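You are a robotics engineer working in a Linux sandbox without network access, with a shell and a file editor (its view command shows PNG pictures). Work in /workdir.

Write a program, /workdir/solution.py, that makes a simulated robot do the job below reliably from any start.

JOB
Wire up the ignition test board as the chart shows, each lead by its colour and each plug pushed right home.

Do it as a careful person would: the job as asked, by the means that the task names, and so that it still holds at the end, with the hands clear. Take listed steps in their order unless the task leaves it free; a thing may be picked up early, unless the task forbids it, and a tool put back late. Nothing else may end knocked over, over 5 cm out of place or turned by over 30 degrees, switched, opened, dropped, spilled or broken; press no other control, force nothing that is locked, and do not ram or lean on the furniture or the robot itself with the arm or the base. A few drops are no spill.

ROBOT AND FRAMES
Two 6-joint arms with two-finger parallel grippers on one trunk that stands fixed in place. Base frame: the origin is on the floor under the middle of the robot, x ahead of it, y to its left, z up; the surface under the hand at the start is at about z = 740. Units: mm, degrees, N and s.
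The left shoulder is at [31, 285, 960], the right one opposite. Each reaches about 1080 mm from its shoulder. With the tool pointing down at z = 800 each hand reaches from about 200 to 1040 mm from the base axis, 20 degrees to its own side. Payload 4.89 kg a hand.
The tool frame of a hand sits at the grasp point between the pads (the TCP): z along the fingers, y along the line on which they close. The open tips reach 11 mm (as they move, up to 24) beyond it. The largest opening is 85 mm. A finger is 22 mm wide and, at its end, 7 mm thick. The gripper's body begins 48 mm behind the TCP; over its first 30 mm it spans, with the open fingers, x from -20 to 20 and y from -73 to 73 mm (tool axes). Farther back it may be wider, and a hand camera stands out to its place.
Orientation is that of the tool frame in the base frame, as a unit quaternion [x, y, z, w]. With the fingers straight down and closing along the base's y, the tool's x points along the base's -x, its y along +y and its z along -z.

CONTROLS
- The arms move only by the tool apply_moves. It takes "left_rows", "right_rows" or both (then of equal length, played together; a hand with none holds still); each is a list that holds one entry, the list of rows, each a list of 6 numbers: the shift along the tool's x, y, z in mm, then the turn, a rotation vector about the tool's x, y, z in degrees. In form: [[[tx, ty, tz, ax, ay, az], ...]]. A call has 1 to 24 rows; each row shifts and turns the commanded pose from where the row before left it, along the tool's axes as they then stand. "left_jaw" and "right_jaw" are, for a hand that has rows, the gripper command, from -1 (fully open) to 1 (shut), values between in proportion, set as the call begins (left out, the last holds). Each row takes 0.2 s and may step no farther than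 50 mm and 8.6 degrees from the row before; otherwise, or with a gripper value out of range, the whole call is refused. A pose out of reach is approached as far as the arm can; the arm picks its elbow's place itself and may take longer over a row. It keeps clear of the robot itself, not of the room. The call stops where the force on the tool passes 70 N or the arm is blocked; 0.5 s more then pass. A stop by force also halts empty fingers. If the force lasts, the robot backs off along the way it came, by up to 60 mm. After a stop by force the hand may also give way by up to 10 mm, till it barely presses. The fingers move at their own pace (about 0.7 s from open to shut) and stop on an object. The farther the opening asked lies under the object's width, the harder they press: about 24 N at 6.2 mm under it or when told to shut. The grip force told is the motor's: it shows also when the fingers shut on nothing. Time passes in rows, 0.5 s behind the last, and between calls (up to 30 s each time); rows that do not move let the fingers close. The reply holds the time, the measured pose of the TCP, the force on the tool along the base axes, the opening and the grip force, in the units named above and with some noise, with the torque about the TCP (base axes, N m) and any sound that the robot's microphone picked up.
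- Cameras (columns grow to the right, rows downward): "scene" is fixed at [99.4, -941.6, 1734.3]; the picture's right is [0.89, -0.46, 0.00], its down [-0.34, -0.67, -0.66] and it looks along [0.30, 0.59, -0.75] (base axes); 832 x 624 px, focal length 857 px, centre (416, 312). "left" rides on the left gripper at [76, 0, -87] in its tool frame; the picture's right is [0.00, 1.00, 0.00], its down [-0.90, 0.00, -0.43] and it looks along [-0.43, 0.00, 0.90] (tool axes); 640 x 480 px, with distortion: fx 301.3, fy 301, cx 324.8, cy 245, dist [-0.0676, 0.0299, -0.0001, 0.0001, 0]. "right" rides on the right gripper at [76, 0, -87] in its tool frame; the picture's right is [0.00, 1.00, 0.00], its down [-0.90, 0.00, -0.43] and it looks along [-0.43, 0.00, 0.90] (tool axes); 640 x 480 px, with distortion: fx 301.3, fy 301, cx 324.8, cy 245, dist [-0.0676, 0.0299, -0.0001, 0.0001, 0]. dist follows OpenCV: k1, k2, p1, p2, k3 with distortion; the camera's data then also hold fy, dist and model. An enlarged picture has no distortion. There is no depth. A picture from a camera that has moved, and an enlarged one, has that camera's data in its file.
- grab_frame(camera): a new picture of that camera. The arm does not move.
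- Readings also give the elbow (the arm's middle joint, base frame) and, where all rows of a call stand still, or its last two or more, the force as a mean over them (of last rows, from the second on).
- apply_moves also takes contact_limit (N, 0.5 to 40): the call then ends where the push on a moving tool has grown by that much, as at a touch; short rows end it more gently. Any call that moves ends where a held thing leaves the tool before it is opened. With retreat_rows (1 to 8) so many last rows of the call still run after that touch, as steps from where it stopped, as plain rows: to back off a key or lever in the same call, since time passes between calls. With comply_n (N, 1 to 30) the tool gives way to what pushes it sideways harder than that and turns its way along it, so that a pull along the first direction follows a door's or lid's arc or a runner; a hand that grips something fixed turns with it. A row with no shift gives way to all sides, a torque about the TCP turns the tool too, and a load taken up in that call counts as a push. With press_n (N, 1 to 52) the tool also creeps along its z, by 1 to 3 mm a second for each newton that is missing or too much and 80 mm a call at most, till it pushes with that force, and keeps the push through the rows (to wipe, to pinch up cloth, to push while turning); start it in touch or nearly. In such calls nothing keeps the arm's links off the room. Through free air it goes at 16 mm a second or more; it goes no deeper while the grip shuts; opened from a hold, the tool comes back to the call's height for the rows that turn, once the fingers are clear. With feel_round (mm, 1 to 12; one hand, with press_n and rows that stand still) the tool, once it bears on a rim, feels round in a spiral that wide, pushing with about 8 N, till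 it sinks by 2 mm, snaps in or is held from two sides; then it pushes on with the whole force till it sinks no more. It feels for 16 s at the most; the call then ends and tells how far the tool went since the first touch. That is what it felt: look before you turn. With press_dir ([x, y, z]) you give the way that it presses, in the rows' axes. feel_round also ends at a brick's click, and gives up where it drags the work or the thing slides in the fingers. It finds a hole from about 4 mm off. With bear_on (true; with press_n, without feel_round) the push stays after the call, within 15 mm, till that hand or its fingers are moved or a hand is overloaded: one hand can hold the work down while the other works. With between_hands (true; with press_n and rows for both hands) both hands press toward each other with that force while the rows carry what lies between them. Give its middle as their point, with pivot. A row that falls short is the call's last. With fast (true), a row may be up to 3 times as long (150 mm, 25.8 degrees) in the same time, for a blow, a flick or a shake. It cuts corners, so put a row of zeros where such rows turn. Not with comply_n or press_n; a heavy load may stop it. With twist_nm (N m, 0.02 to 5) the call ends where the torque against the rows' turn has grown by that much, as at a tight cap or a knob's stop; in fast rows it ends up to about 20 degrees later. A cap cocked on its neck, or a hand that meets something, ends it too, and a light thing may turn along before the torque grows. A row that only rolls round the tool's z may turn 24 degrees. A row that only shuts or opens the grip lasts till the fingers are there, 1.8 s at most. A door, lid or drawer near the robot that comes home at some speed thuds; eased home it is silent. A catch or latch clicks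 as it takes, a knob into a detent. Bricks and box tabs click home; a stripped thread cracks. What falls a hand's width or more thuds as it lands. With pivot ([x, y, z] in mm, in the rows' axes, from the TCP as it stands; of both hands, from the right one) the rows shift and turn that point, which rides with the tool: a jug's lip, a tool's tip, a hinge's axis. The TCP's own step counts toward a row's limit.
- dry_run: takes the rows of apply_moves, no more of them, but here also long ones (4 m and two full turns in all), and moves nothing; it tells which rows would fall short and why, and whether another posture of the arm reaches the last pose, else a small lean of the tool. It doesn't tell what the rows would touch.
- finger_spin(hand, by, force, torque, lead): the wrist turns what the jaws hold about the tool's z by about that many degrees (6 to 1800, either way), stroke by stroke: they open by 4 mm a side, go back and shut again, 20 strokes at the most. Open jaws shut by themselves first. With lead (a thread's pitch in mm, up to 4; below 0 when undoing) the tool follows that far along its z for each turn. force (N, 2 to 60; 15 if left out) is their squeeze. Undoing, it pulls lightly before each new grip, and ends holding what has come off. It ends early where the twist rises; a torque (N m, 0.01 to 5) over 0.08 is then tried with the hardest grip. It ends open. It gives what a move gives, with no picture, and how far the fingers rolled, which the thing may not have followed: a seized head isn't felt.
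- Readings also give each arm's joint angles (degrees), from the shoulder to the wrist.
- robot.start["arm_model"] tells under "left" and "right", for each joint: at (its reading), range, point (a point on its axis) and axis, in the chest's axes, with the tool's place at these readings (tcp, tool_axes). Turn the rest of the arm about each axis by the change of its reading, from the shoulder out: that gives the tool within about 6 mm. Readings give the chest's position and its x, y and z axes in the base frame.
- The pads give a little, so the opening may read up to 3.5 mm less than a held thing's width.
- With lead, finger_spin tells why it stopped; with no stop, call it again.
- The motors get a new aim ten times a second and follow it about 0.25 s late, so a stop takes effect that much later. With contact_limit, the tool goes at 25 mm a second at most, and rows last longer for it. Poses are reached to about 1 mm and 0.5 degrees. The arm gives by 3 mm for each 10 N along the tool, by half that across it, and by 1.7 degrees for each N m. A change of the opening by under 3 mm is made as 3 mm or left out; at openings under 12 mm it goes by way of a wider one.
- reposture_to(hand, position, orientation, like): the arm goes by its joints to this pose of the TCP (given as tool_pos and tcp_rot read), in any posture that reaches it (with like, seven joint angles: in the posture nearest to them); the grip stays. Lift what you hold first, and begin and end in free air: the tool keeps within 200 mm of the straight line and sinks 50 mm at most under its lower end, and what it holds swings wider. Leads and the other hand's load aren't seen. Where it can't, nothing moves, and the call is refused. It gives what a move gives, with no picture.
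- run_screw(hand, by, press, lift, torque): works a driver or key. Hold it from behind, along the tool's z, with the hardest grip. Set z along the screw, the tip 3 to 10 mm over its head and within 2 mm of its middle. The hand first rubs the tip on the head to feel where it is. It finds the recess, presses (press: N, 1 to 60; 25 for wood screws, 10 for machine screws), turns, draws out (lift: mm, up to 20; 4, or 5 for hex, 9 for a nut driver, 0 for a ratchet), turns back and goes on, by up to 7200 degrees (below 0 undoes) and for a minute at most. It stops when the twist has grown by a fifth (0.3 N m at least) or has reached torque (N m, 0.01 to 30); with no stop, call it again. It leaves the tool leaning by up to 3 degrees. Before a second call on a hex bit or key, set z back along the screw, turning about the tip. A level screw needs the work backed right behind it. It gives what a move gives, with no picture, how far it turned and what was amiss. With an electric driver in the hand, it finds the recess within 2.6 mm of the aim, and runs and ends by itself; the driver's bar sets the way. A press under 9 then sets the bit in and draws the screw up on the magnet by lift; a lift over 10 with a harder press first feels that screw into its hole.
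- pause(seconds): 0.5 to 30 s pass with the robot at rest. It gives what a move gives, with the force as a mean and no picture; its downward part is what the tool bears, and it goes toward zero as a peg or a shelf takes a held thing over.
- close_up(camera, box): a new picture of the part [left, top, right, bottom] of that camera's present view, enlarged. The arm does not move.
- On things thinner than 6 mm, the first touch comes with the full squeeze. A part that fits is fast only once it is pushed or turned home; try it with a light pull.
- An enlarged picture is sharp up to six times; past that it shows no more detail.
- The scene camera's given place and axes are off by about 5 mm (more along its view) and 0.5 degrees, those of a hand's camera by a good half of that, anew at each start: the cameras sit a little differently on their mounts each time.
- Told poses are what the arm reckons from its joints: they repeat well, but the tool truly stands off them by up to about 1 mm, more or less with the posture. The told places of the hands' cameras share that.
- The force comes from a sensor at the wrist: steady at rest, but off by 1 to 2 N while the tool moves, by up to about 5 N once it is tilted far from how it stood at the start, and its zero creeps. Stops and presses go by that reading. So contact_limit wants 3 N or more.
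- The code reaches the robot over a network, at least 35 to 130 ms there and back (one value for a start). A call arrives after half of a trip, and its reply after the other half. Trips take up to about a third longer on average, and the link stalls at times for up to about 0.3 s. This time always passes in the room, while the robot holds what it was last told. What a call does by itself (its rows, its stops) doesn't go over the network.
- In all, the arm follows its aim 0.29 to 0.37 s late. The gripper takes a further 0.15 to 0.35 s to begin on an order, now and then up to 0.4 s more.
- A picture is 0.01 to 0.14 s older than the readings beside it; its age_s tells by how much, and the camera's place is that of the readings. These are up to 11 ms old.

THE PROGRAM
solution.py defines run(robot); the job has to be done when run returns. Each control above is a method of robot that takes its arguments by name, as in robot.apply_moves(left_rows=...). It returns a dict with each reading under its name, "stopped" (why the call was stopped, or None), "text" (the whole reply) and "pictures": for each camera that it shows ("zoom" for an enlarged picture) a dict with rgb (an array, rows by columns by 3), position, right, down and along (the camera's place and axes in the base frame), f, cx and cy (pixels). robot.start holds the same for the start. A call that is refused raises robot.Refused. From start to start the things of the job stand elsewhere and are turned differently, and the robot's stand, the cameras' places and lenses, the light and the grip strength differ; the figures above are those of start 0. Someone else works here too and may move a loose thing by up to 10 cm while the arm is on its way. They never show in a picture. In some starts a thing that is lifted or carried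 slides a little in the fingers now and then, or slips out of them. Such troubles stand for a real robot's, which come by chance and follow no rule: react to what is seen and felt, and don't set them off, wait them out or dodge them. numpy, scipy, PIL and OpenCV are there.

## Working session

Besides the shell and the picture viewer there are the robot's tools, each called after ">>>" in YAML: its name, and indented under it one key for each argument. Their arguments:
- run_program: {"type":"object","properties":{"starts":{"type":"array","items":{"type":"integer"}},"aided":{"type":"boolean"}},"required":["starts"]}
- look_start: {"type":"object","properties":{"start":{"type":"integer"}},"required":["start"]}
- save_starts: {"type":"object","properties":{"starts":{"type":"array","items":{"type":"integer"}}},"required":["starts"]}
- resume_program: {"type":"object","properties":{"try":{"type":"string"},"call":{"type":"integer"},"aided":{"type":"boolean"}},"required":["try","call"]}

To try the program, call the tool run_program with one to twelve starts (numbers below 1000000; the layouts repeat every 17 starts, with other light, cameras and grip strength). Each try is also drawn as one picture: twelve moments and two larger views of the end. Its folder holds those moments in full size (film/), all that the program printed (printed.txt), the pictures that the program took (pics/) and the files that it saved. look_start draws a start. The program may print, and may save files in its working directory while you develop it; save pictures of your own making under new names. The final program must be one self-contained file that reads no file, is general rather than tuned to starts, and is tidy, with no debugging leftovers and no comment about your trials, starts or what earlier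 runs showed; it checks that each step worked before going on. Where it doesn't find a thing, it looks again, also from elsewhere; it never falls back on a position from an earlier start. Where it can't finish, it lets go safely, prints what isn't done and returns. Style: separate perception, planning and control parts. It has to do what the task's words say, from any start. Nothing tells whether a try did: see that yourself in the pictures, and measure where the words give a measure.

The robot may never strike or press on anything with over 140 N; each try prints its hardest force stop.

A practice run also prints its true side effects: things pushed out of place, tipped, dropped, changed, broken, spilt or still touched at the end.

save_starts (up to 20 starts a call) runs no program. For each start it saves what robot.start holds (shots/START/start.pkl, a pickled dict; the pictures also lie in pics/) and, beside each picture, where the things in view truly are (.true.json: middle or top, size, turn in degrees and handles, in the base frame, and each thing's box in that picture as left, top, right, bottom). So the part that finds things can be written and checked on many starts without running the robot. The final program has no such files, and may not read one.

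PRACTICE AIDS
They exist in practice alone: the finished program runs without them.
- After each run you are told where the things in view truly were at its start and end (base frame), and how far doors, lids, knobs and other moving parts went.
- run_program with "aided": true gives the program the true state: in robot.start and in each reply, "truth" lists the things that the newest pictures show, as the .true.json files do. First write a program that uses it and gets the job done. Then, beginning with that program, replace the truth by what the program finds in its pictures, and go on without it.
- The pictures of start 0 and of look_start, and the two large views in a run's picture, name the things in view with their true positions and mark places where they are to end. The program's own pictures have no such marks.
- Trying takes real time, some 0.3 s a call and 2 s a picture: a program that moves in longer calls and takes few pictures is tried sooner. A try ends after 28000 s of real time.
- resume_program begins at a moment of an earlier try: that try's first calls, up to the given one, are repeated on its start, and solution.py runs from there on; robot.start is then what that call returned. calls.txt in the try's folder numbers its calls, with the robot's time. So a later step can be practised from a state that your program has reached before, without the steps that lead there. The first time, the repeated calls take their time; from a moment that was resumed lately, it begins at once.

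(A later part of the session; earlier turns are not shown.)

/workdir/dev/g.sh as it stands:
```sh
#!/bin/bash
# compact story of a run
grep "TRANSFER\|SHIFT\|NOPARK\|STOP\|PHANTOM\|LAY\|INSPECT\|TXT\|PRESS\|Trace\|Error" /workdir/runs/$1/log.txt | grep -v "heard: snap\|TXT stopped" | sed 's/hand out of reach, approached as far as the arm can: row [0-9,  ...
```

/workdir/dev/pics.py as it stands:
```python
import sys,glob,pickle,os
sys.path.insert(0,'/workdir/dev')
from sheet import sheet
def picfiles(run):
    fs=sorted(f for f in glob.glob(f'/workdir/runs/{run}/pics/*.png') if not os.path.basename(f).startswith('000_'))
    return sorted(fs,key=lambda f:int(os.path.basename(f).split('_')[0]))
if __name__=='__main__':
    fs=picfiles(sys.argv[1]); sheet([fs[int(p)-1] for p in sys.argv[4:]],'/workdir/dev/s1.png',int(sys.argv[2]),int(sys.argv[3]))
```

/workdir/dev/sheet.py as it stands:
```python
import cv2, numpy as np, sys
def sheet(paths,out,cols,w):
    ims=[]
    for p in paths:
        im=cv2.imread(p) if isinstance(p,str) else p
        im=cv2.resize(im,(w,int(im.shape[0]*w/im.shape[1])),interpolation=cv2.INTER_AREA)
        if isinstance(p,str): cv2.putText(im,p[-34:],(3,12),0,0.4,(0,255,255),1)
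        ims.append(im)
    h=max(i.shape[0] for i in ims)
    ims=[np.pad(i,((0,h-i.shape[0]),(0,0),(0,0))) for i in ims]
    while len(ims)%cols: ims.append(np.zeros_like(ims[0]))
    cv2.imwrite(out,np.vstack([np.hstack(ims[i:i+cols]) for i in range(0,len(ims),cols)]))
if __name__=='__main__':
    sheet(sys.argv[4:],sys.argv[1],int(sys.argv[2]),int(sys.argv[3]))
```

>>> run_program:
  starts: [18,22,23,27,20,21,24,29,31]
  aided: true

```text
start 18: the program ran to its end; ended at 893 s after 581 calls; force stops 0; side effects: none; picture: runs/014_start18/film.png
truly, at the start (base frame, mm): yellow lead middle [378.0, 235.0, 743.0]; yellow plug middle [395.0, 394.0, 746.0], turned 174.0 degrees; yellow plug middle [365.0, 77.0, 746.0], turned -5.0 degrees; black lead middle [367.0, 292.0, 743.0]; black plug middle [379.0, 451.0, 746.0], turned -4.0 degrees; black plug middle [356.0, 133.0, 746.0], turned 180.0 degrees; blue lead middle [345.0, 173.0, 742.0]; blue plug middle [371.0, 331.0, 746.0], turned -10.0 degrees; blue plug middle [319.0, 15.0, 746.0], turned 171.0 degrees; green lead middle [399.0, -175.0, 742.0]; green plug middle [392.0, -15.0, 746.0], turned -177.0 degrees; green plug middle [407.0, -334.0, 746.0], turned -177.0 degrees; red lead middle [305.0, -132.0, 742.0]; red plug middle [265.0, 23.0, 746.0], turned -166.0 degrees; red plug middle [344.0, -287.0, 746.0], turned -166.0 degrees; wiring chart middle [726.0, 98.0, 873.0], turned -86.0 degrees
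truly, at the end (base frame, mm): yellow lead middle [519.0, 269.0, 860.0]; yellow plug middle [481.0, 300.0, 791.0], turned 92.0 degrees; yellow plug middle [481.0, 215.0, 791.0], turned -177.0 degrees; black lead middle [485.0, 116.0, 821.0]; black plug middle [481.0, 175.0, 791.0], turned -54.0 degrees; black plug middle [481.0, 60.0, 791.0], turned -104.0 degrees; blue lead middle [490.0, 72.0, 833.0]; blue plug middle [481.0, -30.0, 791.0], turned -2.0 degrees; blue plug middle [481.0, 135.0, 791.0], turned 176.0 degrees; green lead middle [480.0, -77.0, 835.0]; green plug middle [481.0, -160.0, 791.0], turned 13.0 degrees; green plug middle [481.0, -70.0, 791.0], turned -176.0 degrees; red lead middle [485.0, -223.0, 822.0]; red plug middle [481.0, -305.0, 791.0], turned -45.0 degrees; red plug middle [481.0, -200.0, 791.0], turned 167.0 degrees; base gasket middle [320.0, -708.0, 760.0], turned -90.0 degrees
All five leads are plugged in as the chart shows.
[581 t893 p178] cpu 60 MB 364 T 10 S 5 P 0

start 22: the program ran to its end; ended at 763 s after 488 calls; force stops 0; side effects: none; picture: runs/014_start22/film.png
truly, at the start (base frame, mm): yellow lead middle [372.0, 202.0, 742.0]; yellow plug middle [357.0, 361.0, 746.0], turned -175.0 degrees; yellow plug middle [385.0, 44.0, 746.0], turned -176.0 degrees; black lead middle [391.0, 253.0, 744.0]; black plug middle [411.0, 411.0, 746.0], turned -2.0 degrees; black plug middle [325.0, 113.0, 746.0], turned 144.0 degrees; blue lead middle [312.0, 269.0, 742.0]; blue plug middle [348.0, 425.0, 746.0], turned 167.0 degrees; blue plug middle [276.0, 113.0, 746.0], turned 167.0 degrees; green lead middle [300.0, -144.0, 743.0]; green plug middle [341.0, 11.0, 746.0], turned -12.0 degrees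; green plug middle [269.0, -302.0, 746.0], turned 179.0 degrees; red lead middle [290.0, -180.0, 742.0]; red plug middle [262.0, -25.0, 746.0], turned -172.0 degrees; red plug middle [313.0, -335.0, 746.0], turned -1.0 degrees; wiring chart middle [757.0, -44.0, 873.0], turned -90.0 degrees
truly, at the end (base frame, mm): yellow lead middle [511.0, 258.0, 872.0]; yellow plug middle [481.0, 300.0, 791.0], turned 18.0 degrees; yellow plug middle [481.0, 215.0, 791.0], turned -178.0 degrees; black lead middle [510.0, 108.0, 868.0]; black plug middle [481.0, 175.0, 791.0], turned 15.0 degrees; black plug middle [481.0, 60.0, 791.0], turned -131.0 degrees; blue lead middle [505.0, 39.0, 856.0]; blue plug middle [481.0, 135.0, 791.0], turned 6.0 degrees; blue plug middle [481.0, -30.0, 791.0], turned -161.0 degrees; green lead middle [511.0, -116.0, 872.0]; green plug middle [481.0, -70.0, 791.0], turned 15.0 degrees; green plug middle [481.0, -160.0, 791.0], turned 165.0 degrees; red lead middle [479.0, -219.0, 828.0]; red plug middle [481.0, -305.0, 791.0], turned 4.0 degrees; red plug middle [481.0, -200.0, 791.0], turned 165.0 degrees; scrap tray middle [445.0, 675.0, 754.0], turned -90.0 degrees
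All five leads are plugged in as the chart shows.
[488 t763 p160] cpu 59 MB 366 T 10 S 0 P 0

start 23: the program ran to its end; ended at 873 s after 568 calls; force stops 0; side effects: none; picture: runs/014_start23/film.png
truly, at the start (base frame, mm): yellow lead middle [313.0, 99.0, 744.0]; yellow plug middle [287.0, 254.0, 746.0], turned -177.0 degrees; yellow plug middle [339.0, -56.0, 746.0], turned 3.0 degrees; black lead middle [348.0, 258.0, 742.0]; black plug middle [323.0, 416.0, 746.0], turned -171.0 degrees; black plug middle [373.0, 100.0, 746.0], turned -171.0 degrees; blue lead middle [287.0, 147.0, 743.0]; blue plug middle [238.0, 297.0, 746.0], turned -167.0 degrees; blue plug middle [368.0, 9.0, 746.0], turned -24.0 degrees; green lead middle [404.0, -276.0, 742.0]; green plug middle [370.0, -120.0, 746.0], turned -167.0 degrees; green plug middle [440.0, -432.0, 746.0], turned -167.0 degrees; red lead middle [308.0, -243.0, 742.0]; red plug middle [297.0, -83.0, 746.0], turned -176.0 degrees; red plug middle [319.0, -403.0, 746.0], turned -176.0 degrees; wiring chart middle [752.0, -70.0, 873.0], turned -85.0 degrees
truly, at the end (base frame, mm): yellow lead middle [511.0, 263.0, 871.0]; yellow plug middle [481.0, 300.0, 791.0], turned 29.0 degrees; black lead middle [486.0, 148.0, 825.0]; black plug middle [481.0, 60.0, 791.0], turned -2.0 degrees; black plug middle [481.0, 175.0, 791.0], turned 179.0 degrees; blue lead middle [505.0, 39.0, 846.0]; blue plug middle [481.0, 135.0, 791.0], turned 33.0 degrees; blue plug middle [481.0, -30.0, 791.0], turned 166.0 degrees; green lead middle [465.0, -151.0, 821.0]; green plug middle [481.0, -160.0, 791.0], turned 0.0 degrees; green plug middle [481.0, -70.0, 791.0], turned 161.0 degrees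; red lead middle [497.0, -225.0, 826.0]; red plug middle [481.0, -305.0, 791.0], turned -45.0 degrees; red plug middle [481.0, -200.0, 791.0], turned 147.0 degrees; base gasket middle [320.0, -708.0, 760.0], turned -90.0 degrees; finned head middle [485.0, -685.0, 754.0], turned -85.0 degrees
All five leads are plugged in as the chart shows.
[568 t873 p177] cpu 65 MB 384 T 10 S 3 P 0

start 27: the program ran to its end; ended at 871 s after 582 calls; force stops 0; side effects: none; picture: runs/014_start27/film.png
truly, at the start (base frame, mm): yellow lead middle [384.0, 238.0, 743.0]; yellow plug middle [400.0, 382.0, 746.0], turned 152.0 degrees; yellow plug middle [394.0, 87.0, 746.0], turned -11.0 degrees; black lead middle [370.0, 290.0, 743.0]; black plug middle [369.0, 449.0, 746.0], turned -2.0 degrees; black plug middle [367.0, 132.0, 746.0], turned 177.0 degrees; blue lead middle [347.0, 77.0, 742.0]; blue plug middle [356.0, 236.0, 746.0], turned 178.0 degrees; blue plug middle [338.0, -83.0, 746.0], turned 177.0 degrees; green lead middle [301.0, -159.0, 744.0]; green plug middle [232.0, -16.0, 746.0], turned 25.0 degrees; green plug middle [370.0, -303.0, 746.0], turned -153.0 degrees; red lead middle [359.0, -322.0, 742.0]; red plug middle [352.0, -162.0, 746.0], turned 2.0 degrees; red plug middle [364.0, -481.0, 746.0], turned -178.0 degrees; wiring chart middle [743.0, 39.0, 873.0], turned -87.0 degrees
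truly, at the end (base frame, mm): yellow lead middle [451.0, 232.0, 808.0]; yellow plug middle [481.0, 215.0, 791.0], turned 44.0 degrees; yellow plug middle [481.0, 300.0, 791.0], turned -102.0 degrees; black lead middle [476.0, 135.0, 820.0]; black plug middle [481.0, 175.0, 791.0], turned 162.0 degrees; black plug middle [481.0, 60.0, 791.0], turned -160.0 degrees; blue lead middle [485.0, 75.0, 824.0]; blue plug middle [481.0, -30.0, 791.0], turned -16.0 degrees; blue plug middle [481.0, 135.0, 791.0], turned 178.0 degrees; green lead middle [487.0, -152.0, 818.0]; green plug middle [481.0, -160.0, 791.0], turned 15.0 degrees; green plug middle [481.0, -70.0, 791.0], turned -165.0 degrees; red lead middle [502.0, -250.0, 867.0]; red plug middle [481.0, -305.0, 791.0], turned -28.0 degrees; red plug middle [481.0, -200.0, 791.0], turned -107.0 degrees; scrap tray middle [445.0, 675.0, 754.0], turned -90.0 degrees
All five leads are plugged in as the chart shows.
[582 t871 p197] cpu 66 MB 395 T 11 S 3 P 0

start 20: the program ran to its end; ended at 848 s after 559 calls; force stops 0; side effects: none; picture: runs/014_start20/film.png
truly, at the start (base frame, mm): yellow lead middle [417.0, 157.0, 742.0]; yellow plug middle [420.0, 317.0, 746.0], turned 179.0 degrees; yellow plug middle [414.0, -3.0, 746.0], turned 179.0 degrees; black lead middle [360.0, 272.0, 742.0]; black plug middle [344.0, 431.0, 746.0], turned -174.0 degrees; black plug middle [376.0, 113.0, 746.0], turned -174.0 degrees; blue lead middle [317.0, 179.0, 742.0]; blue plug middle [287.0, 336.0, 746.0], turned -169.0 degrees; blue plug middle [349.0, 22.0, 746.0], turned -169.0 degrees; green lead middle [424.0, -255.0, 742.0]; green plug middle [412.0, -95.0, 746.0], turned -176.0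 degrees; green plug middle [435.0, -415.0, 746.0], turned -176.0 degrees; red lead middle [258.0, -147.0, 742.0]; red plug middle [289.0, 10.0, 746.0], turned 169.0 degrees; red plug middle [228.0, -304.0, 746.0], turned 169.0 degrees; wiring chart middle [735.0, -89.0, 873.0], turned -87.0 degrees
truly, at the end (base frame, mm): yellow lead middle [488.0, 287.0, 858.0]; yellow plug middle [481.0, 215.0, 791.0], turned -63.0 degrees; yellow plug middle [481.0, 300.0, 791.0], turned -145.0 degrees; black lead middle [518.0, 104.0, 859.0]; black plug middle [481.0, 175.0, 791.0], turned 17.0 degrees; black plug middle [481.0, 60.0, 791.0], turned -161.0 degrees; blue lead middle [511.0, 49.0, 857.0]; blue plug middle [481.0, 135.0, 791.0], turned 0.0 degrees; blue plug middle [481.0, -30.0, 791.0], turned -135.0 degrees; green lead middle [510.0, -113.0, 873.0]; green plug middle [481.0, -70.0, 791.0], turned 15.0 degrees; green plug middle [481.0, -160.0, 791.0], turned 173.0 degrees; red lead middle [482.0, -220.0, 826.0]; red plug middle [481.0, -305.0, 791.0], turned -31.0 degrees; red plug middle [481.0, -200.0, 791.0], turned -122.0 degrees; scrap tray middle [445.0, 675.0, 754.0], turned -90.0 degrees
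All five leads are plugged in as the chart shows.
[559 t848 p173] cpu 56 MB 374 T 10 S 4 P 0

start 21: the program ran to its end; ended at 838 s after 525 calls; force stops 0; side effects: none; picture: runs/014_start21/film.png
truly, at the start (base frame, mm): yellow lead middle [303.0, 43.0, 742.0]; yellow plug middle [338.0, 200.0, 746.0], turned -6.0 degrees; yellow plug middle [252.0, -108.0, 746.0], turned 161.0 degrees; black lead middle [363.0, 102.0, 742.0]; black plug middle [372.0, 261.0, 746.0], turned 179.0 degrees; black plug middle [355.0, -58.0, 746.0], turned 177.0 degrees; blue lead middle [242.0, 177.0, 742.0]; blue plug middle [230.0, 337.0, 746.0], turned -175.0 degrees; blue plug middle [256.0, 18.0, 746.0], turned -175.0 degrees; green lead middle [288.0, -204.0, 742.0]; green plug middle [305.0, -45.0, 746.0], turned 174.0 degrees; green plug middle [270.0, -363.0, 746.0], turned 174.0 degrees; red lead middle [348.0, -267.0, 742.0]; red plug middle [389.0, -112.0, 746.0], turned 165.0 degrees; red plug middle [307.0, -421.0, 746.0], turned 165.0 degrees; wiring chart middle [722.0, -21.0, 873.0], turned -91.0 degrees
truly, at the end (base frame, mm): yellow lead middle [466.0, 169.0, 822.0]; yellow plug middle [481.0, 165.0, 791.0], turned 9.0 degrees; yellow plug middle [481.0, 250.0, 791.0], turned 160.0 degrees; black lead middle [500.0, 48.0, 869.0]; black plug middle [481.0, 125.0, 791.0], turned -3.0 degrees; black plug middle [481.0, 10.0, 791.0], turned 160.0 degrees; blue lead middle [512.0, -8.0, 848.0]; blue plug middle [481.0, 85.0, 791.0], turned 32.0 degrees; blue plug middle [481.0, -80.0, 791.0], turned -164.0 degrees; green lead middle [491.0, -162.0, 880.0]; green plug middle [481.0, -120.0, 791.0], turned -16.0 degrees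; green plug middle [481.0, -210.0, 791.0], turned -118.0 degrees; red lead middle [495.0, -326.0, 870.0]; red plug middle [481.0, -250.0, 791.0], turned -13.0 degrees; red plug middle [481.0, -355.0, 791.0], turned 166.0 degrees; base gasket middle [320.0, -758.0, 760.0], turned -90.0 degrees
All five leads are plugged in as the chart shows.
[525 t838 p164] cpu 60 MB 362 T 10 S 3 P 0

start 24: the program ran to its end; ended at 799 s after 503 calls; force stops 0; side effects: none; picture: runs/014_start24/film.png
truly, at the start (base frame, mm): yellow lead middle [363.0, 146.0, 742.0]; yellow plug middle [361.0, 306.0, 746.0], turned -179.0 degrees; yellow plug middle [366.0, -14.0, 746.0], turned -179.0 degrees; black lead middle [275.0, 128.0, 742.0]; black plug middle [301.0, 286.0, 746.0], turned 171.0 degrees; black plug middle [249.0, -30.0, 746.0], turned 171.0 degrees; blue lead middle [322.0, 279.0, 742.0]; blue plug middle [349.0, 436.0, 746.0], turned 170.0 degrees; blue plug middle [294.0, 121.0, 746.0], turned 170.0 degrees; green lead middle [406.0, -125.0, 742.0]; green plug middle [409.0, 34.0, 746.0], turned 179.0 degrees; green plug middle [402.0, -285.0, 746.0], turned 179.0 degrees; red lead middle [300.0, -178.0, 742.0]; red plug middle [331.0, -21.0, 746.0], turned 169.0 degrees; red plug middle [268.0, -335.0, 746.0], turned 169.0 degrees; wiring chart middle [747.0, 14.0, 873.0], turned -88.0 degrees
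truly, at the end (base frame, mm): yellow lead middle [506.0, 252.0, 875.0]; yellow plug middle [481.0, 300.0, 791.0], turned 14.0 degrees; yellow plug middle [481.0, 215.0, 791.0], turned 175.0 degrees; black lead middle [500.0, 96.0, 867.0]; black plug middle [481.0, 175.0, 791.0], turned 11.0 degrees; black plug middle [481.0, 60.0, 791.0], turned 158.0 degrees; blue lead middle [515.0, 40.0, 841.0]; blue plug middle [481.0, 135.0, 791.0], turned -7.0 degrees; blue plug middle [481.0, -30.0, 791.0], turned -140.0 degrees; green lead middle [468.0, -152.0, 821.0]; green plug middle [481.0, -160.0, 791.0], turned -7.0 degrees; green plug middle [481.0, -70.0, 791.0], turned 172.0 degrees; red lead middle [497.0, -277.0, 867.0]; red plug middle [481.0, -200.0, 791.0], turned -1.0 degrees; red plug middle [481.0, -305.0, 791.0], turned 135.0 degrees; scrap tray middle [445.0, 675.0, 754.0], turned -90.0 degrees
All five leads are plugged in as the chart shows.
[503 t799 p157] cpu 53 MB 371 T 10 S 2 P 0

start 29: the program ran to its end; ended at 696 s after 485 calls; force stops 0; side effects: none; picture: runs/014_start29/film.png
truly, at the start (base frame, mm): yellow lead middle [431.0, 111.0, 742.0]; yellow plug middle [436.0, 271.0, 746.0], turned 178.0 degrees; yellow plug middle [427.0, -49.0, 746.0], turned 178.0 degrees; black lead middle [434.0, 180.0, 748.0]; black plug middle [458.0, 338.0, 746.0], turned -4.0 degrees; black plug middle [380.0, 33.0, 747.0], turned -159.0 degrees; blue lead middle [383.0, 220.0, 742.0]; blue plug middle [366.0, 379.0, 746.0], turned 6.0 degrees; blue plug middle [398.0, 60.0, 746.0], turned -174.0 degrees; green lead middle [457.0, -222.0, 742.0]; green plug middle [489.0, -65.0, 746.0], turned 169.0 degrees; green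 plug middle [425.0, -379.0, 746.0], turned 169.0 degrees; red lead middle [355.0, -182.0, 742.0]; red plug middle [366.0, -22.0, 746.0], turned 176.0 degrees; red plug middle [345.0, -341.0, 746.0], turned 176.0 degrees; wiring chart middle [874.0, -35.0, 873.0], turned -90.0 degrees
truly, at the end (base frame, mm): yellow lead middle [608.0, 254.0, 873.0]; yellow plug middle [581.0, 300.0, 791.0], turned -30.0 degrees; black lead middle [584.0, 149.0, 819.0]; black plug middle [581.0, 60.0, 791.0], turned 14.0 degrees; black plug middle [581.0, 175.0, 791.0], turned 165.0 degrees; blue lead middle [604.0, 39.0, 858.0]; blue plug middle [581.0, 135.0, 791.0], turned 9.0 degrees; blue plug middle [581.0, -30.0, 791.0], turned -178.0 degrees; green lead middle [563.0, -151.0, 826.0]; green plug middle [581.0, -160.0, 791.0], turned 0.0 degrees; green plug middle [581.0, -70.0, 791.0], turned 158.0 degrees; red lead middle [593.0, -278.0, 868.0]; red plug middle [581.0, -200.0, 791.0], turned 0.0 degrees; red plug middle [581.0, -305.0, 791.0], turned 157.0 degrees; base gasket middle [420.0, -708.0, 760.0], turned -90.0 degrees; scrap tray middle [545.0, 675.0, 754.0], turned -90.0 degrees
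All five leads are plugged in as the chart shows.
[485 t696 p160] cpu 51 MB 362 T 10 S 0 P 0

start 31: the program ran to its end; ended at 847 s after 551 calls; force stops 0; side effects: none; picture: runs/014_start31/film.png
truly, at the start (base frame, mm): yellow lead middle [423.0, 81.0, 742.0]; yellow plug middle [422.0, 241.0, 746.0], turned -180.0 degrees; yellow plug middle [423.0, -79.0, 746.0], turned -180.0 degrees; black lead middle [324.0, 200.0, 742.0]; black plug middle [290.0, 354.0, 746.0], turned -169.0 degrees; black plug middle [348.0, 45.0, 746.0], turned -179.0 degrees; blue lead middle [323.0, 241.0, 743.0]; blue plug middle [352.0, 398.0, 746.0], turned -10.0 degrees; blue plug middle [296.0, 83.0, 746.0], turned 175.0 degrees; green lead middle [358.0, -209.0, 742.0]; green plug middle [323.0, -53.0, 746.0], turned -167.0 degrees; green plug middle [394.0, -365.0, 746.0], turned -167.0 degrees; red lead middle [417.0, -137.0, 742.0]; red plug middle [416.0, 23.0, 746.0], turned -180.0 degrees; red plug middle [419.0, -296.0, 746.0], turned -180.0 degrees; wiring chart middle [729.0, -67.0, 873.0], turned -96.0 degrees
truly, at the end (base frame, mm): yellow lead middle [515.0, 261.0, 868.0]; yellow plug middle [481.0, 300.0, 791.0], turned 28.0 degrees; yellow plug middle [481.0, 215.0, 791.0], turned 178.0 degrees; black lead middle [515.0, 107.0, 863.0]; black plug middle [481.0, 175.0, 791.0], turned 13.0 degrees; black plug middle [481.0, 60.0, 791.0], turned -135.0 degrees; blue lead middle [505.0, 41.0, 858.0]; blue plug middle [481.0, 135.0, 791.0], turned 14.0 degrees; blue plug middle [481.0, -30.0, 791.0], turned -168.0 degrees; green lead middle [511.0, -118.0, 871.0]; green plug middle [481.0, -70.0, 791.0], turned -13.0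 degrees; green plug middle [481.0, -160.0, 791.0], turned 175.0 degrees; red lead middle [503.0, -275.0, 865.0]; red plug middle [481.0, -200.0, 791.0], turned 8.0 degrees; red plug middle [481.0, -305.0, 791.0], turned 134.0 degrees; scrap tray middle [445.0, 675.0, 754.0], turned -90.0 degrees
All five leads are plugged in as the chart shows.
[551 t847 p168] cpu 57 MB 362 T 10 S 4 P 0
```

```bash
cd /workdir; for s in 18 23 27; do echo "== $s"; dev/g.sh 014_start$s; done; grep -c "NOPIN" runs/014*/log.txt; grep -h "watch False\|line_up False\|push False\|FEEL\|NOPARK\|PHANTOM" runs/014*/log.txt | cut -c1-150 | head -40
```

```text
== 18
[31 t51 p15] TRANSFER red [ 580.3 -137. 5.8] yaw-75 tilt-0 s0.56 REGULATOR DC c0.31 left 45 -15 => True
[76 t126 p27] TRANSFER red [ 353.6 -131.3 5.8] yaw156 tilt0 s0.48 BATTERY PLUS c0.00 left 45 -30 => True
[118 t192 p39] SHIFT blue [ 279. -161.3 -20.5] open 25 to [ 339. -182. -17.5] yaw82>79 cost0.66
[137 t227 p43] TRANSFER blue [ 339.2 -182.5 6.1] yaw-100 tilt-0 s0.60 CDI PULSE c0.56 left 45 0 => True
[180 t291 p55] SHIFT blue [ 14. -144.8 -20.5] open 13 to [ 67.9 -180.6 -17.5] yaw-28>-28 cost0.39
[197 t324 p59] TRANSFER blue [ 78.2 -159.1 6.5] yaw165 tilt2 s0.59 STATOR PULSE c0.00 right 45 0 => True
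[237 t388 p71] SHIFT green [320.1 -88.8 -20.5] open 25 to [ 290.1 -158. -17.5] yaw-87>-76 cost0.39
[255 t423 p75] TRANSFER green [587.7 -80.4 5.8] yaw-72 tilt0 s0.55 STATOR CHARGE c0.18 right 45 0 => True
[294 t483 p87] TRANSFER green [ 268.4 -152.8 6.1] yaw178 tilt2 s0.59 REGULATOR AC c0.00 right 45 0 => True
[335 t540 p101] SHIFT yellow UNX [-73.9 -87.5 -18. ] open 25 to [ -12.4 -212.3 -15. ] yaw-94>-37 cost0.26
[354 t582 p105] TRANSFER black [-143.9 -103.8 5.9] yaw84 tilt-0 s0.48 CDI KEY c1.05 left 45 -60 => True
[412 t655 p126] SHIFT black [ 198.1 -138.6 -20.5] open 19 to [ 163.1 -170.7 -17.5] yaw37>13 cost0.30
[432 t689 p131] TRANSFER black [ 161.6 -158.5 7. ] yaw-176 tilt6 s0.51 SWITCH OFF c0.00 left 45 0 => True
[478 t751 p145] TRANSFER yellow [ 214.2 -111.6 5.9] yaw-114 tilt0 s0.44 CDI COIL c0.25 left 45 0 => True
[522 t811 p159] TRANSFER yellow [ -14. -182.1 6.3] yaw172 tilt-1 s0.51 COIL IN c0.00 left 45 60 => True
[580 t890 p178] INSPECT []
== 23
[30 t49 p15] TRANSFER red [ 696.9 -162.1 6.1] yaw-86 tilt-0 s0.62 REGULATOR DC c0.22 left 45 -30 => True
[77 t124 p29] SHIFT red [ 383. -158. -20.3] open 19 to [ 410.4 -169.5 -17.3] yaw-15>-28 cost0.25
[96 t160 p33] TRANSFER red [ 416.2 -157.3 6.4] yaw156 tilt1 s0.56 BATTERY PLUS c0.00 left 45 -30 => True
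[141 t227 p47] TRANSFER black [ 193.9 -108.6 6.2] yaw-79 tilt-0 s0.46 CDI KEY c0.92 left 45 0 => True
[180 t287 p60] TRANSFER black [ -48.3 -114. 6.1] yaw146 tilt0 s0.47 SWITCH OFF c0.00 left 45 0 => True
[227 t357 p75] SHIFT green [712.5 -45.6 -17.7] open 25 to [ 652.8 -177.9 -14.7] yaw103>73 cost0.79
[247 t400 p79] TRANSFER green [ 369.1 -109.1 6.3] yaw85 tilt-1 s0.50 REGULATOR AC c0.27 right 45 0 => True
[294 t467 p93] TRANSFER green [ 635.8 -145.5 6.3] yaw-151 tilt1 s0.53 STATOR CHARGE c0.00 right 45 0 => True
[334 t525 p105] SHIFT blue UNX [ 286.8 -117.1 -20.3] open 25 to [ 285.5 -202.1 -17.3] yaw-48>-119 cost0.17
[354 t568 p109] TRANSFER blue [ 13. -240.9 6.5] yaw113 tilt-1 s0.64 CDI PULSE c0.24 left 45 30 => True
[402 t634 p123] TRANSFER blue [ 287.2 -163.8 6.4] yaw-170 tilt0 s0.61 STATOR PULSE c0.00 right 45 0 => True
[466 t725 p146] TRANSFER yellow [ 350.9 -142.7 6.2] yaw-87 tilt-0 s0.44 CDI COIL c0.65 left 45 0 => True
[507 t789 p158] TRANSFER yellow [ 21.7 -176.2 7. ] yaw-175 tilt4 s0.50 COIL IN c0.00 left 45 30 => True
[567 t870 p177] INSPECT []
== 27
[30 t48 p15] TRANSFER blue [ 377. -143.3 5.9] yaw-93 tilt-1 s0.59 CDI PULSE c0.53 left 45 0 => True
[72 t114 p27] SHIFT blue [ 42.2 -146.4 -20.8] open 13 to [ 101.5 -182.4 -17.8] yaw-17>-19 cost0.40
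[89 t148 p31] TRANSFER blue [ 100. -157.4 6. ] yaw-167 tilt1 s0.59 STATOR PULSE c0.00 right 45 0 => True
[130 t213 p43] TRANSFER green [ 319.9 -246.5 5.5] yaw115 tilt0 s0.62 REGULATOR AC c0.80 right 45 0 => True
[176 t277 p57] TRANSFER green [ 613.7 -100.3 5.7] yaw-146 tilt-0 s0.51 STATOR CHARGE c0.00 right 38 0 => True
[215 t335 p69] TRANSFER red [ 467.3 -128.8 5.5] yaw92 tilt0 s0.54 BATTERY PLUS c0.74 left 45 -30 => True
[255 t395 p81] TRANSFER red [ 784.7 -108. 5.6] yaw-153 tilt-0 s0.49 REGULATOR DC c0.00 right 45 60 => True
[294 t454 p93] SHIFT yellow [207.5 -87.2 -20.8] open 25 to [ 207.5 -158. -17.8] yaw79>76 cost0.39
[313 t490 p98] TRANSFER yellow [-82.6 -85.5 6.6] yaw66 tilt-5 s0.47 CDI COIL c0.20 left 45 45 => True
[366 t567 p114] TRANSFER yellow [ 209.5 -152.8 7.5] yaw-135 tilt10 s0.42 COIL IN c0.00 left 45 30 => True
[414 t632 p132] SHIFT black [-13.9 -69.1 -20.8] open 25 to [ 140. -182. -17.8] yaw-40>68 cost1.41
[432 t668 p137] PHANTOM black [ 110.3 -164.5 6.9] yaw-158 tilt-6 s0.36
[450 t691 p146] TRANSFER black [ 110.6 -164.6 7. ] yaw-158 tilt-5 s0.38 CDI KEY c0.00 left 45 0 => False
[479 t727 p162] TRANSFER black [ 147.8 -237.8 5.7] yaw-172 tilt1 s0.31 CDI KEY c0.00 left 45 0 => True
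[525 t791 p178] TRANSFER black [ 92.8 -135.2 5.6] yaw-173 tilt-0 s0.31 SWITCH OFF c0.00 left 38 0 => True
[581 t868 p197] INSPECT []
runs/014_start18/log.txt:1
runs/014_start20/log.txt:0
runs/014_start21/log.txt:0
runs/014_start22/log.txt:0
runs/014_start23/log.txt:0
runs/014_start24/log.txt:0
runs/014_start27/log.txt:1
runs/014_start29/log.txt:2
runs/014_start31/log.txt:0
[371 t611 p110]   watch False True offs [('left', array([-0.1,  0.4, -0.7]))] 50 43
[381 t619 p114]   line_up False miss [ 0.8 -0.4  3.4]
[385 t622 p116]   watch False True offs [('left', array([-0.1,  0.3, -0.7]))] 38 43
[536 t833 p162]   watch False True offs [] 170 43
[537 t834 p162]   watch False True offs [] 180 43
[538 t835 p162]   watch False True offs [] 158 43
[539 t836 p162]   watch False True offs [] 188 33
[348 t558 p107]   watch False True offs [] 140 43
[349 t559 p107]   watch False True offs [] 150 43
[507 t787 p155]   watch False True offs [('right', array([-0.3, -0.1, -0.6]))] -120 43
[513 t792 p157]   watch False True offs [('right', array([-0.3, -0.2, -0.7]))] -128 33
[437 t705 p136]   watch False True offs [] 140 43
[438 t706 p136]   watch False True offs [] 150 43
[152 t242 p51]   NOPARK left [ 391.6 -174.8  877.4]
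[277 t444 p93]   watch False True offs [('left', array([-0. , -0.1, -0.1]))] 110 43
[422 t664 p136]   NOPARK right [405.1 135.4 862.2]
[446 t707 p144]   watch False True offs [('right', array([-0.1, -0.6, -0.2]))] -110 43
[369 t593 p112]   watch False True offs [] 140 43
[370 t594 p112]   watch False True offs [] 150 43
[420 t666 p128]   watch False True offs [('right', array([-0. , -0.3, -0. ]))] -110 43
[521 t811 p161]   watch False True offs [] 140 43
[524 t815 p161]   watch False True offs [] 150 43
[328 t520 p101]   watch False True offs [] 155 43
[329 t521 p101]   watch False True offs [] 165 43
[330 t522 p101]   watch False True offs [] 143 43
[331 t523 p101]   watch False True offs [] 173 33
[338 t531 p105]   line_up False miss [ 0.4 -0.4  3.7]
[378 t588 p117]   watch False True offs [] 140 43
[379 t589 p117]   watch False True offs [] 150 43
[432 t668 p137]   PHANTOM black [ 110.3 -164.5    6.9] yaw-158 tilt-6 s0.36
[102 t156 p39]   line_up False miss [0.6 0.5 4.1]
[362 t526 p120]   line_up False miss [ 0.6 -0.1  3.5]
[65 t106 p25]   NOPARK left [ 415.9 -159.7  841.5]
```

View /workdir/runs/014_start23/film.png

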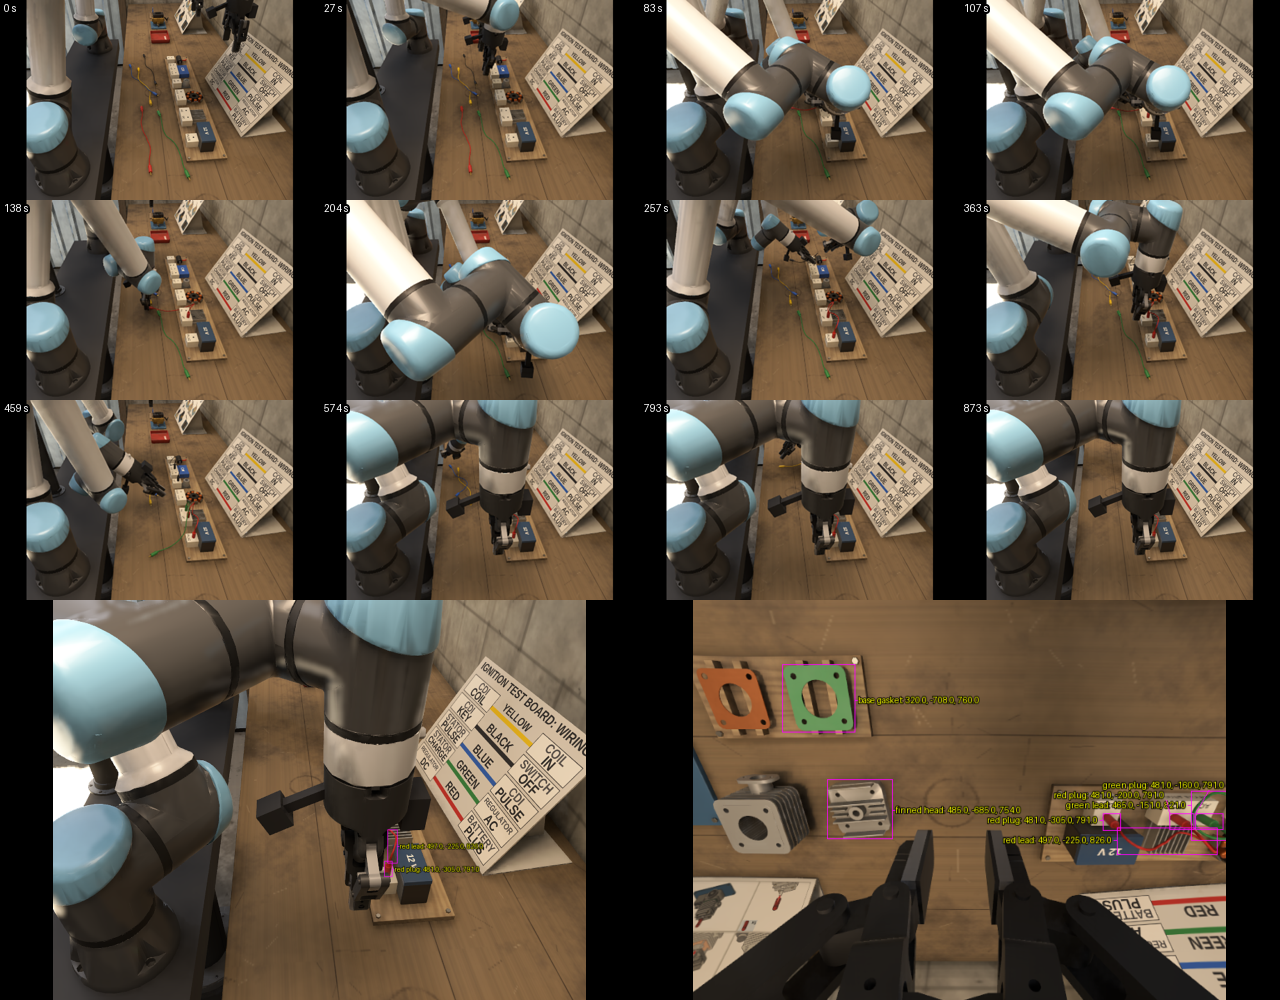

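```bash
cd /workdir; cat dev/t_final.py; for s in 23 29; do grep "standing" runs/014_start$s/log.txt | tail -10 | cut -c1-120; done; grep -B3 -A6 "NOPIN" runs/014_start29/log.txt | cut -c1-170
```

```text
import pickle,sys,numpy as np
for r in sys.argv[1:]:
    rec=pickle.load(open(f'/workdir/runs/{r}/rec.pkl','rb')); last={}; hi=[]
    for n,(k,a,q) in enumerate(rec):
        if k in('close_up','grab_frame'):
            for t in q.get('truth',[]):
                if t['name'].endswith('plug'):
                    c=t['centre']
                    if t['tilt']<8 and c[2]<800: last[t['name'][:3],round(c[1]/20)]=c[2]
                    elif k=='grab_frame' and c[2]>752: hi.append((t['name'][:3],tuple(np.round(c).astype(int).tolist()),t['tilt']))
    print(r,[(k[0],v) for k,v in sorted(last.items(),key=lambda x:-x[0][1])],set(hi))
[548 t848 p168]   standing yellow -0.25  err[-1.7  0.4 -0. ] truetilt90
[550 t850 p169]   standing yellow 0.0  err[-1.5  0.4 -0. ] truetilt89
[552 t851 p170]   standing black -1.25  err[-1.4  0.4 -0. ] truetilt90
[554 t853 p171]   standing blue -0.25  err[-1.3  0.4 -0. ] truetilt90
[556 t855 p172]   standing black -0.75  err[-1.2  0.4 -0. ] truetilt89
[559 t862 p173]   standing blue -0.5  err[-1.   0.4 -0. ] truetilt90
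[561 t864 p174]   standing green -0.25  err[-0.9  0.4 -0. ] truetilt89
[563 t866 p175]   standing green -0.75  err[-0.7  0.4 -0. ] truetilt90
[565 t867 p176]   standing red 0.0  err[-0.6  0.4 -0. ] truetilt89
[567 t870 p177]   standing red -0.75  err[-0.4  0.4 -0. ] truetilt89
[465 t673 p151]   standing yellow 0.0  err[-0.5  1.   1. ] truetilt90
[467 t674 p152]   standing yellow 0.0  err[-0.2  1.   1. ] truetilt89
[469 t676 p153]   standing black 0.0  err[-0.1  1.   1. ] truetilt89
[471 t678 p154]   standing blue -0.25  err[0. 1. 1.] truetilt89
[473 t679 p155]   standing black -1.0  err[0.2 1.  1. ] truetilt89
[476 t687 p156]   standing blue -0.25  err[0.5 1.  1. ] truetilt89
[478 t688 p157]   standing green -0.5  err[0.6 1.  1. ] truetilt90
[480 t690 p158]   standing green -0.5  err[0.9 1.  1. ] truetilt89
[482 t692 p159]   standing red -0.75  err[1. 1. 1.] truetilt90
[484 t694 p160]   standing red -0.75  err[1.3 1.  1. ] truetilt90
[97 t152 p37]   held red [ 584.8 -303.   825.2] yaw140 tilt88 s0.57 d [ 2.3  0.1 -1.5] dtip [ 1.5  0.7 -1.5]  err[1.6 1.2 0.2] truetilt88
[97 t152 p37]   watch True True offs [('right', array([ 0.2, -0.1,  0.5])), ('left', array([ 0.6,  1. , -1.4]))] -98 43
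[102 t156 p39]   held red [ 582.9 -303.9  813.1] yaw90 tilt89 s0.58 d [-0.3  0.2  0.1] dtip [-0.3  0.1  0.1]  err[1.9 1.2 0.1] truetilt90
[102 t156 p39]   NOPIN
[102 t156 p39]   line_up False miss [0.6 0.5 4.1]
[108 t162 p41]   held red [ 584.6 -303.9  826.1] yaw155 tilt88 s0.68 d [ 1.8  0.5 -1.5] dtip [ 1.   1.  -1.5]  err[1.5 1.1 0.1] truetilt88
[108 t162 p41]   watch True True offs [('right', array([0.2, 0.2, 0.5])), ('left', array([ 0.3,  1.5, -1.2]))] -90 28
[113 t165 p43]   held red [ 582.5 -303.9  812.7] yaw78 tilt89 s0.68 d [-0.3  0.1  0.3] dtip [-0.4  0.1  0.3]  err[1.5 1.2 0.7] truetilt90
[113 t165 p43]   line_up True miss [0.3 0.5 3.8]
[117 t172 p43]   TXT heard: snap
--
[357 t522 p118]   held blue [583.6 -28.2 825.9] yaw-174 tilt87 s0.56 d [ 1.7  0.8 -1.2] dtip [ 0.7  0.8 -1.2]  err[ 1.3  0.7 -0.1] truetilt87
[357 t522 p118]   watch True True offs [('right', array([ 0.1, -0.1,  0.1])), ('left', array([-0.3,  1.2, -1.3]))] -110 43
[362 t526 p120]   held blue [582.3 -29.  812.5] yaw-151 tilt89 s0.52 d [-0.   0.1  0.2] dtip [-0.   0.1  0.2]  err[1.2 1.  0.5] truetilt89
[362 t526 p120]   NOPIN
[362 t526 p120]   line_up False miss [ 0.6 -0.1  3.5]
[366 t530 p122]   held blue [582.9 -28.6 826.4] yaw171 tilt88 s0.69 d [ 1.   0.5 -1.2] dtip [-0.   0.6 -1.2]  err[0.7 0.4 0.4] truetilt87
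[366 t530 p122]   watch True True offs [('right', array([ 0. , -0.2,  0. ])), ('left', array([-0.7,  1.6, -1.3]))] -120 43
[370 t532 p124]   held blue [581.8 -29.2 812.3] yaw-169 tilt90 s0.69 d [0.5 0.1 0.3] dtip [ 0.3 -0.1  0.3]  err[0.7 0.8 0.3] truetilt89
[370 t532 p124]   line_up True miss [ 0.1 -0.3  3.4]
[374 t540 p124]   TXT heard: snap
```

```bash
cd /workdir; sed -n '/t632 p132. SHIFT/,/t791 p178. TRANSFER/p' runs/014_start27/log.txt | cut -c1-190; python dev/pics.py 014_start27 4 450 132 133 134 136 137 145 146 147 148 149 161 162
```

```text
[414 t632 p132] SHIFT black [-13.9 -69.1 -20.8] open 25 to [ 140.  -182.   -17.8] yaw-40>68 cost1.41
[416 t637 p133]   track black [411.5 313.8 749.3] yaw139 tilt17 s0.65 d [ 0.9 -1.1 -0. ]  err[ 0.2  0.6 -0.5] truetilt22
[425 t660 p133]   stepped {'blue': 0, 'green': 0, 'red': 0, 'yellow': 0, 'black': 1} 51
[427 t664 p134]   nogo left [320.4 358.3 973.3] 0 10 at [402.4 433.3 960.4]
[431 t668 p136]   old  black [ 110.3 -164.5    6.9] yaw-158 tilt-6 s0.36 w41
[432 t668 p137]   track black [314.8 190.5 747.3] yaw-152 tilt-6 s0.43 d [-0.9  0.2 -0. ]  err[-0.5  1.7  2. ] truetilt0
[432 t668 p137]   PHANTOM black [ 110.3 -164.5    6.9] yaw-158 tilt-6 s0.36
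[432 t668 p137]   old  black
[438 t676 p140]   old  black [ 110.8 -164.6    6.4] yaw-158 tilt-4 s0.39 w17
[444 t684 p143]   old  black [ 110.6 -164.6    7. ] yaw-158 tilt-5 s0.38 w17
[450 t691 p146]   old  black [ 110.6 -164.6    7. ] yaw-158 tilt-5 s0.38 w17
[450 t691 p146] TRANSFER black [ 110.6 -164.6    7. ] yaw-158 tilt-5 s0.38 CDI KEY c0.00 left 45 0
[452 t696 p147]   track black [313.9 191.5 747.3] yaw-151 tilt-5 s0.38 d [-1.7  1.4 -0.2]  err[-1.4  2.6  1.8] truetilt0
[452 t696 p147] TRANSFER -> False
[452 t696 p147]   stepped {'blue': 0, 'green': 0, 'red': 0, 'yellow': 0, 'black': 2} 56
[458 t703 p150]   old  black [ 147.6 -237.8    5.6] yaw-172 tilt-0 s0.41 w32
[459 t703 p151]   track black [242.3 152.7 746.1] yaw-173 tilt-0 s0.60 d [-0.3  0.1 -0. ]  err[-1.7  1.   0.1] truetilt0
[465 t710 p154]   old  black [ 147.6 -237.8    5.6] yaw-172 tilt-0 s0.41 w33
[467 t714 p155]   nogo left [295.4 360.1 973.3] 0 10 at [378.  435.5 961.3]
[471 t718 p157]   old  black [ 147.8 -237.7    5.6] yaw-173 tilt0 s0.37 w33
[472 t718 p158]   track black [243.  152.2 746.1] yaw-174 tilt0 s0.64 d [ 0.3 -0.3 -0. ]  err[-0.9  0.6  0.1] truetilt0
[478 t727 p161]   old  black [ 147.8 -237.8    5.7] yaw-172 tilt1 s0.31 w33
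[479 t727 p162]   track black [241.3 153.3 746.2] yaw-174 tilt1 s0.45 d [-1.3  0.8 -0. ]  err[-2.6  1.6  0.1] truetilt0
[479 t727 p162] TRANSFER black [ 147.8 -237.8    5.7] yaw-172 tilt1 s0.31 CDI KEY c0.00 left 45 0
[481 t732 p163]   track black [242.6 153.8 746.1] yaw-173 tilt1 s0.58 d [-0.   1.3 -0. ]  err[-1.4  2.1  0.1] truetilt0
[483 t733 p164]   track black [242.9 153.1 746.1] yaw-175 tilt1 s0.54 d [ 0.3 -0.7  0. ]  err[-1.1  1.5  0.1] truetilt0
[487 t738 p165]   track black [243.  153.3 746.1] yaw-173 tilt1 s0.62 d [ 0.1  0.2 -0.1]  err[-1.   1.6  0. ] truetilt0
[489 t741 p165]   pick (array([-2.4,  0. , 24.9]), 45) open 12.4 grip 23.6 z 765.6
[495 t752 p167]   held black [479.4 177.6 826.7] yaw173 tilt90 s0.40 d [-1.1  1.2  0.5] dtip [-1.1  1.1  0.5]  err[-0.6  1.6 -0.3] truetilt88
[495 t752 p167]   watch True True offs [('left', array([-0.1,  0.1, -0.2])), ('right', array([-0.7, -0.2,  0.2]))] 120 43
[498 t754 p169]   held black [480.9 176.4 811.5] yaw-142 tilt89 s0.45 d [ 0.5 -0.2 -0.3] dtip [ 0.  -0.6 -0.3]  err[-0.2  1.3 -0.5] truetilt88
[498 t754 p169]   line_up True miss [ 0.1 -0.3  3.1]
[502 t761 p169]   TXT heard: snap
[505 t766 p169]   push True -1.9/1 4.3/6 7.8/14 12.2/10* 12.3/16 12.4/21 15.2/22 F [-0.6 -1.  22.3]
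[510 t770 p171]   standing black -0.75  err[-0.7  1.3  0.5] truetilt89
[512 t776 p171] TRANSFER -> True
[512 t776 p171]   stepped {'blue': 0, 'green': 0, 'red': 0, 'yellow': 0, 'black': 0} 62
[518 t784 p174]   old  black
[524 t791 p177]   ends black [  92.8 -135.2    5.6] yaw-173 tilt-0 s0.31 w11
[525 t791 p178]   track black [344.6 208.2 746. ] yaw-173 tilt-0 s0.59 d [-0.4  0.3 -0. ]  err[-2.3  1.4  0. ] truetilt0
[525 t791 p178] TRANSFER black [  92.8 -135.2    5.6] yaw-173 tilt-0 s0.31 SWITCH OFF c0.00 left 38 0
```

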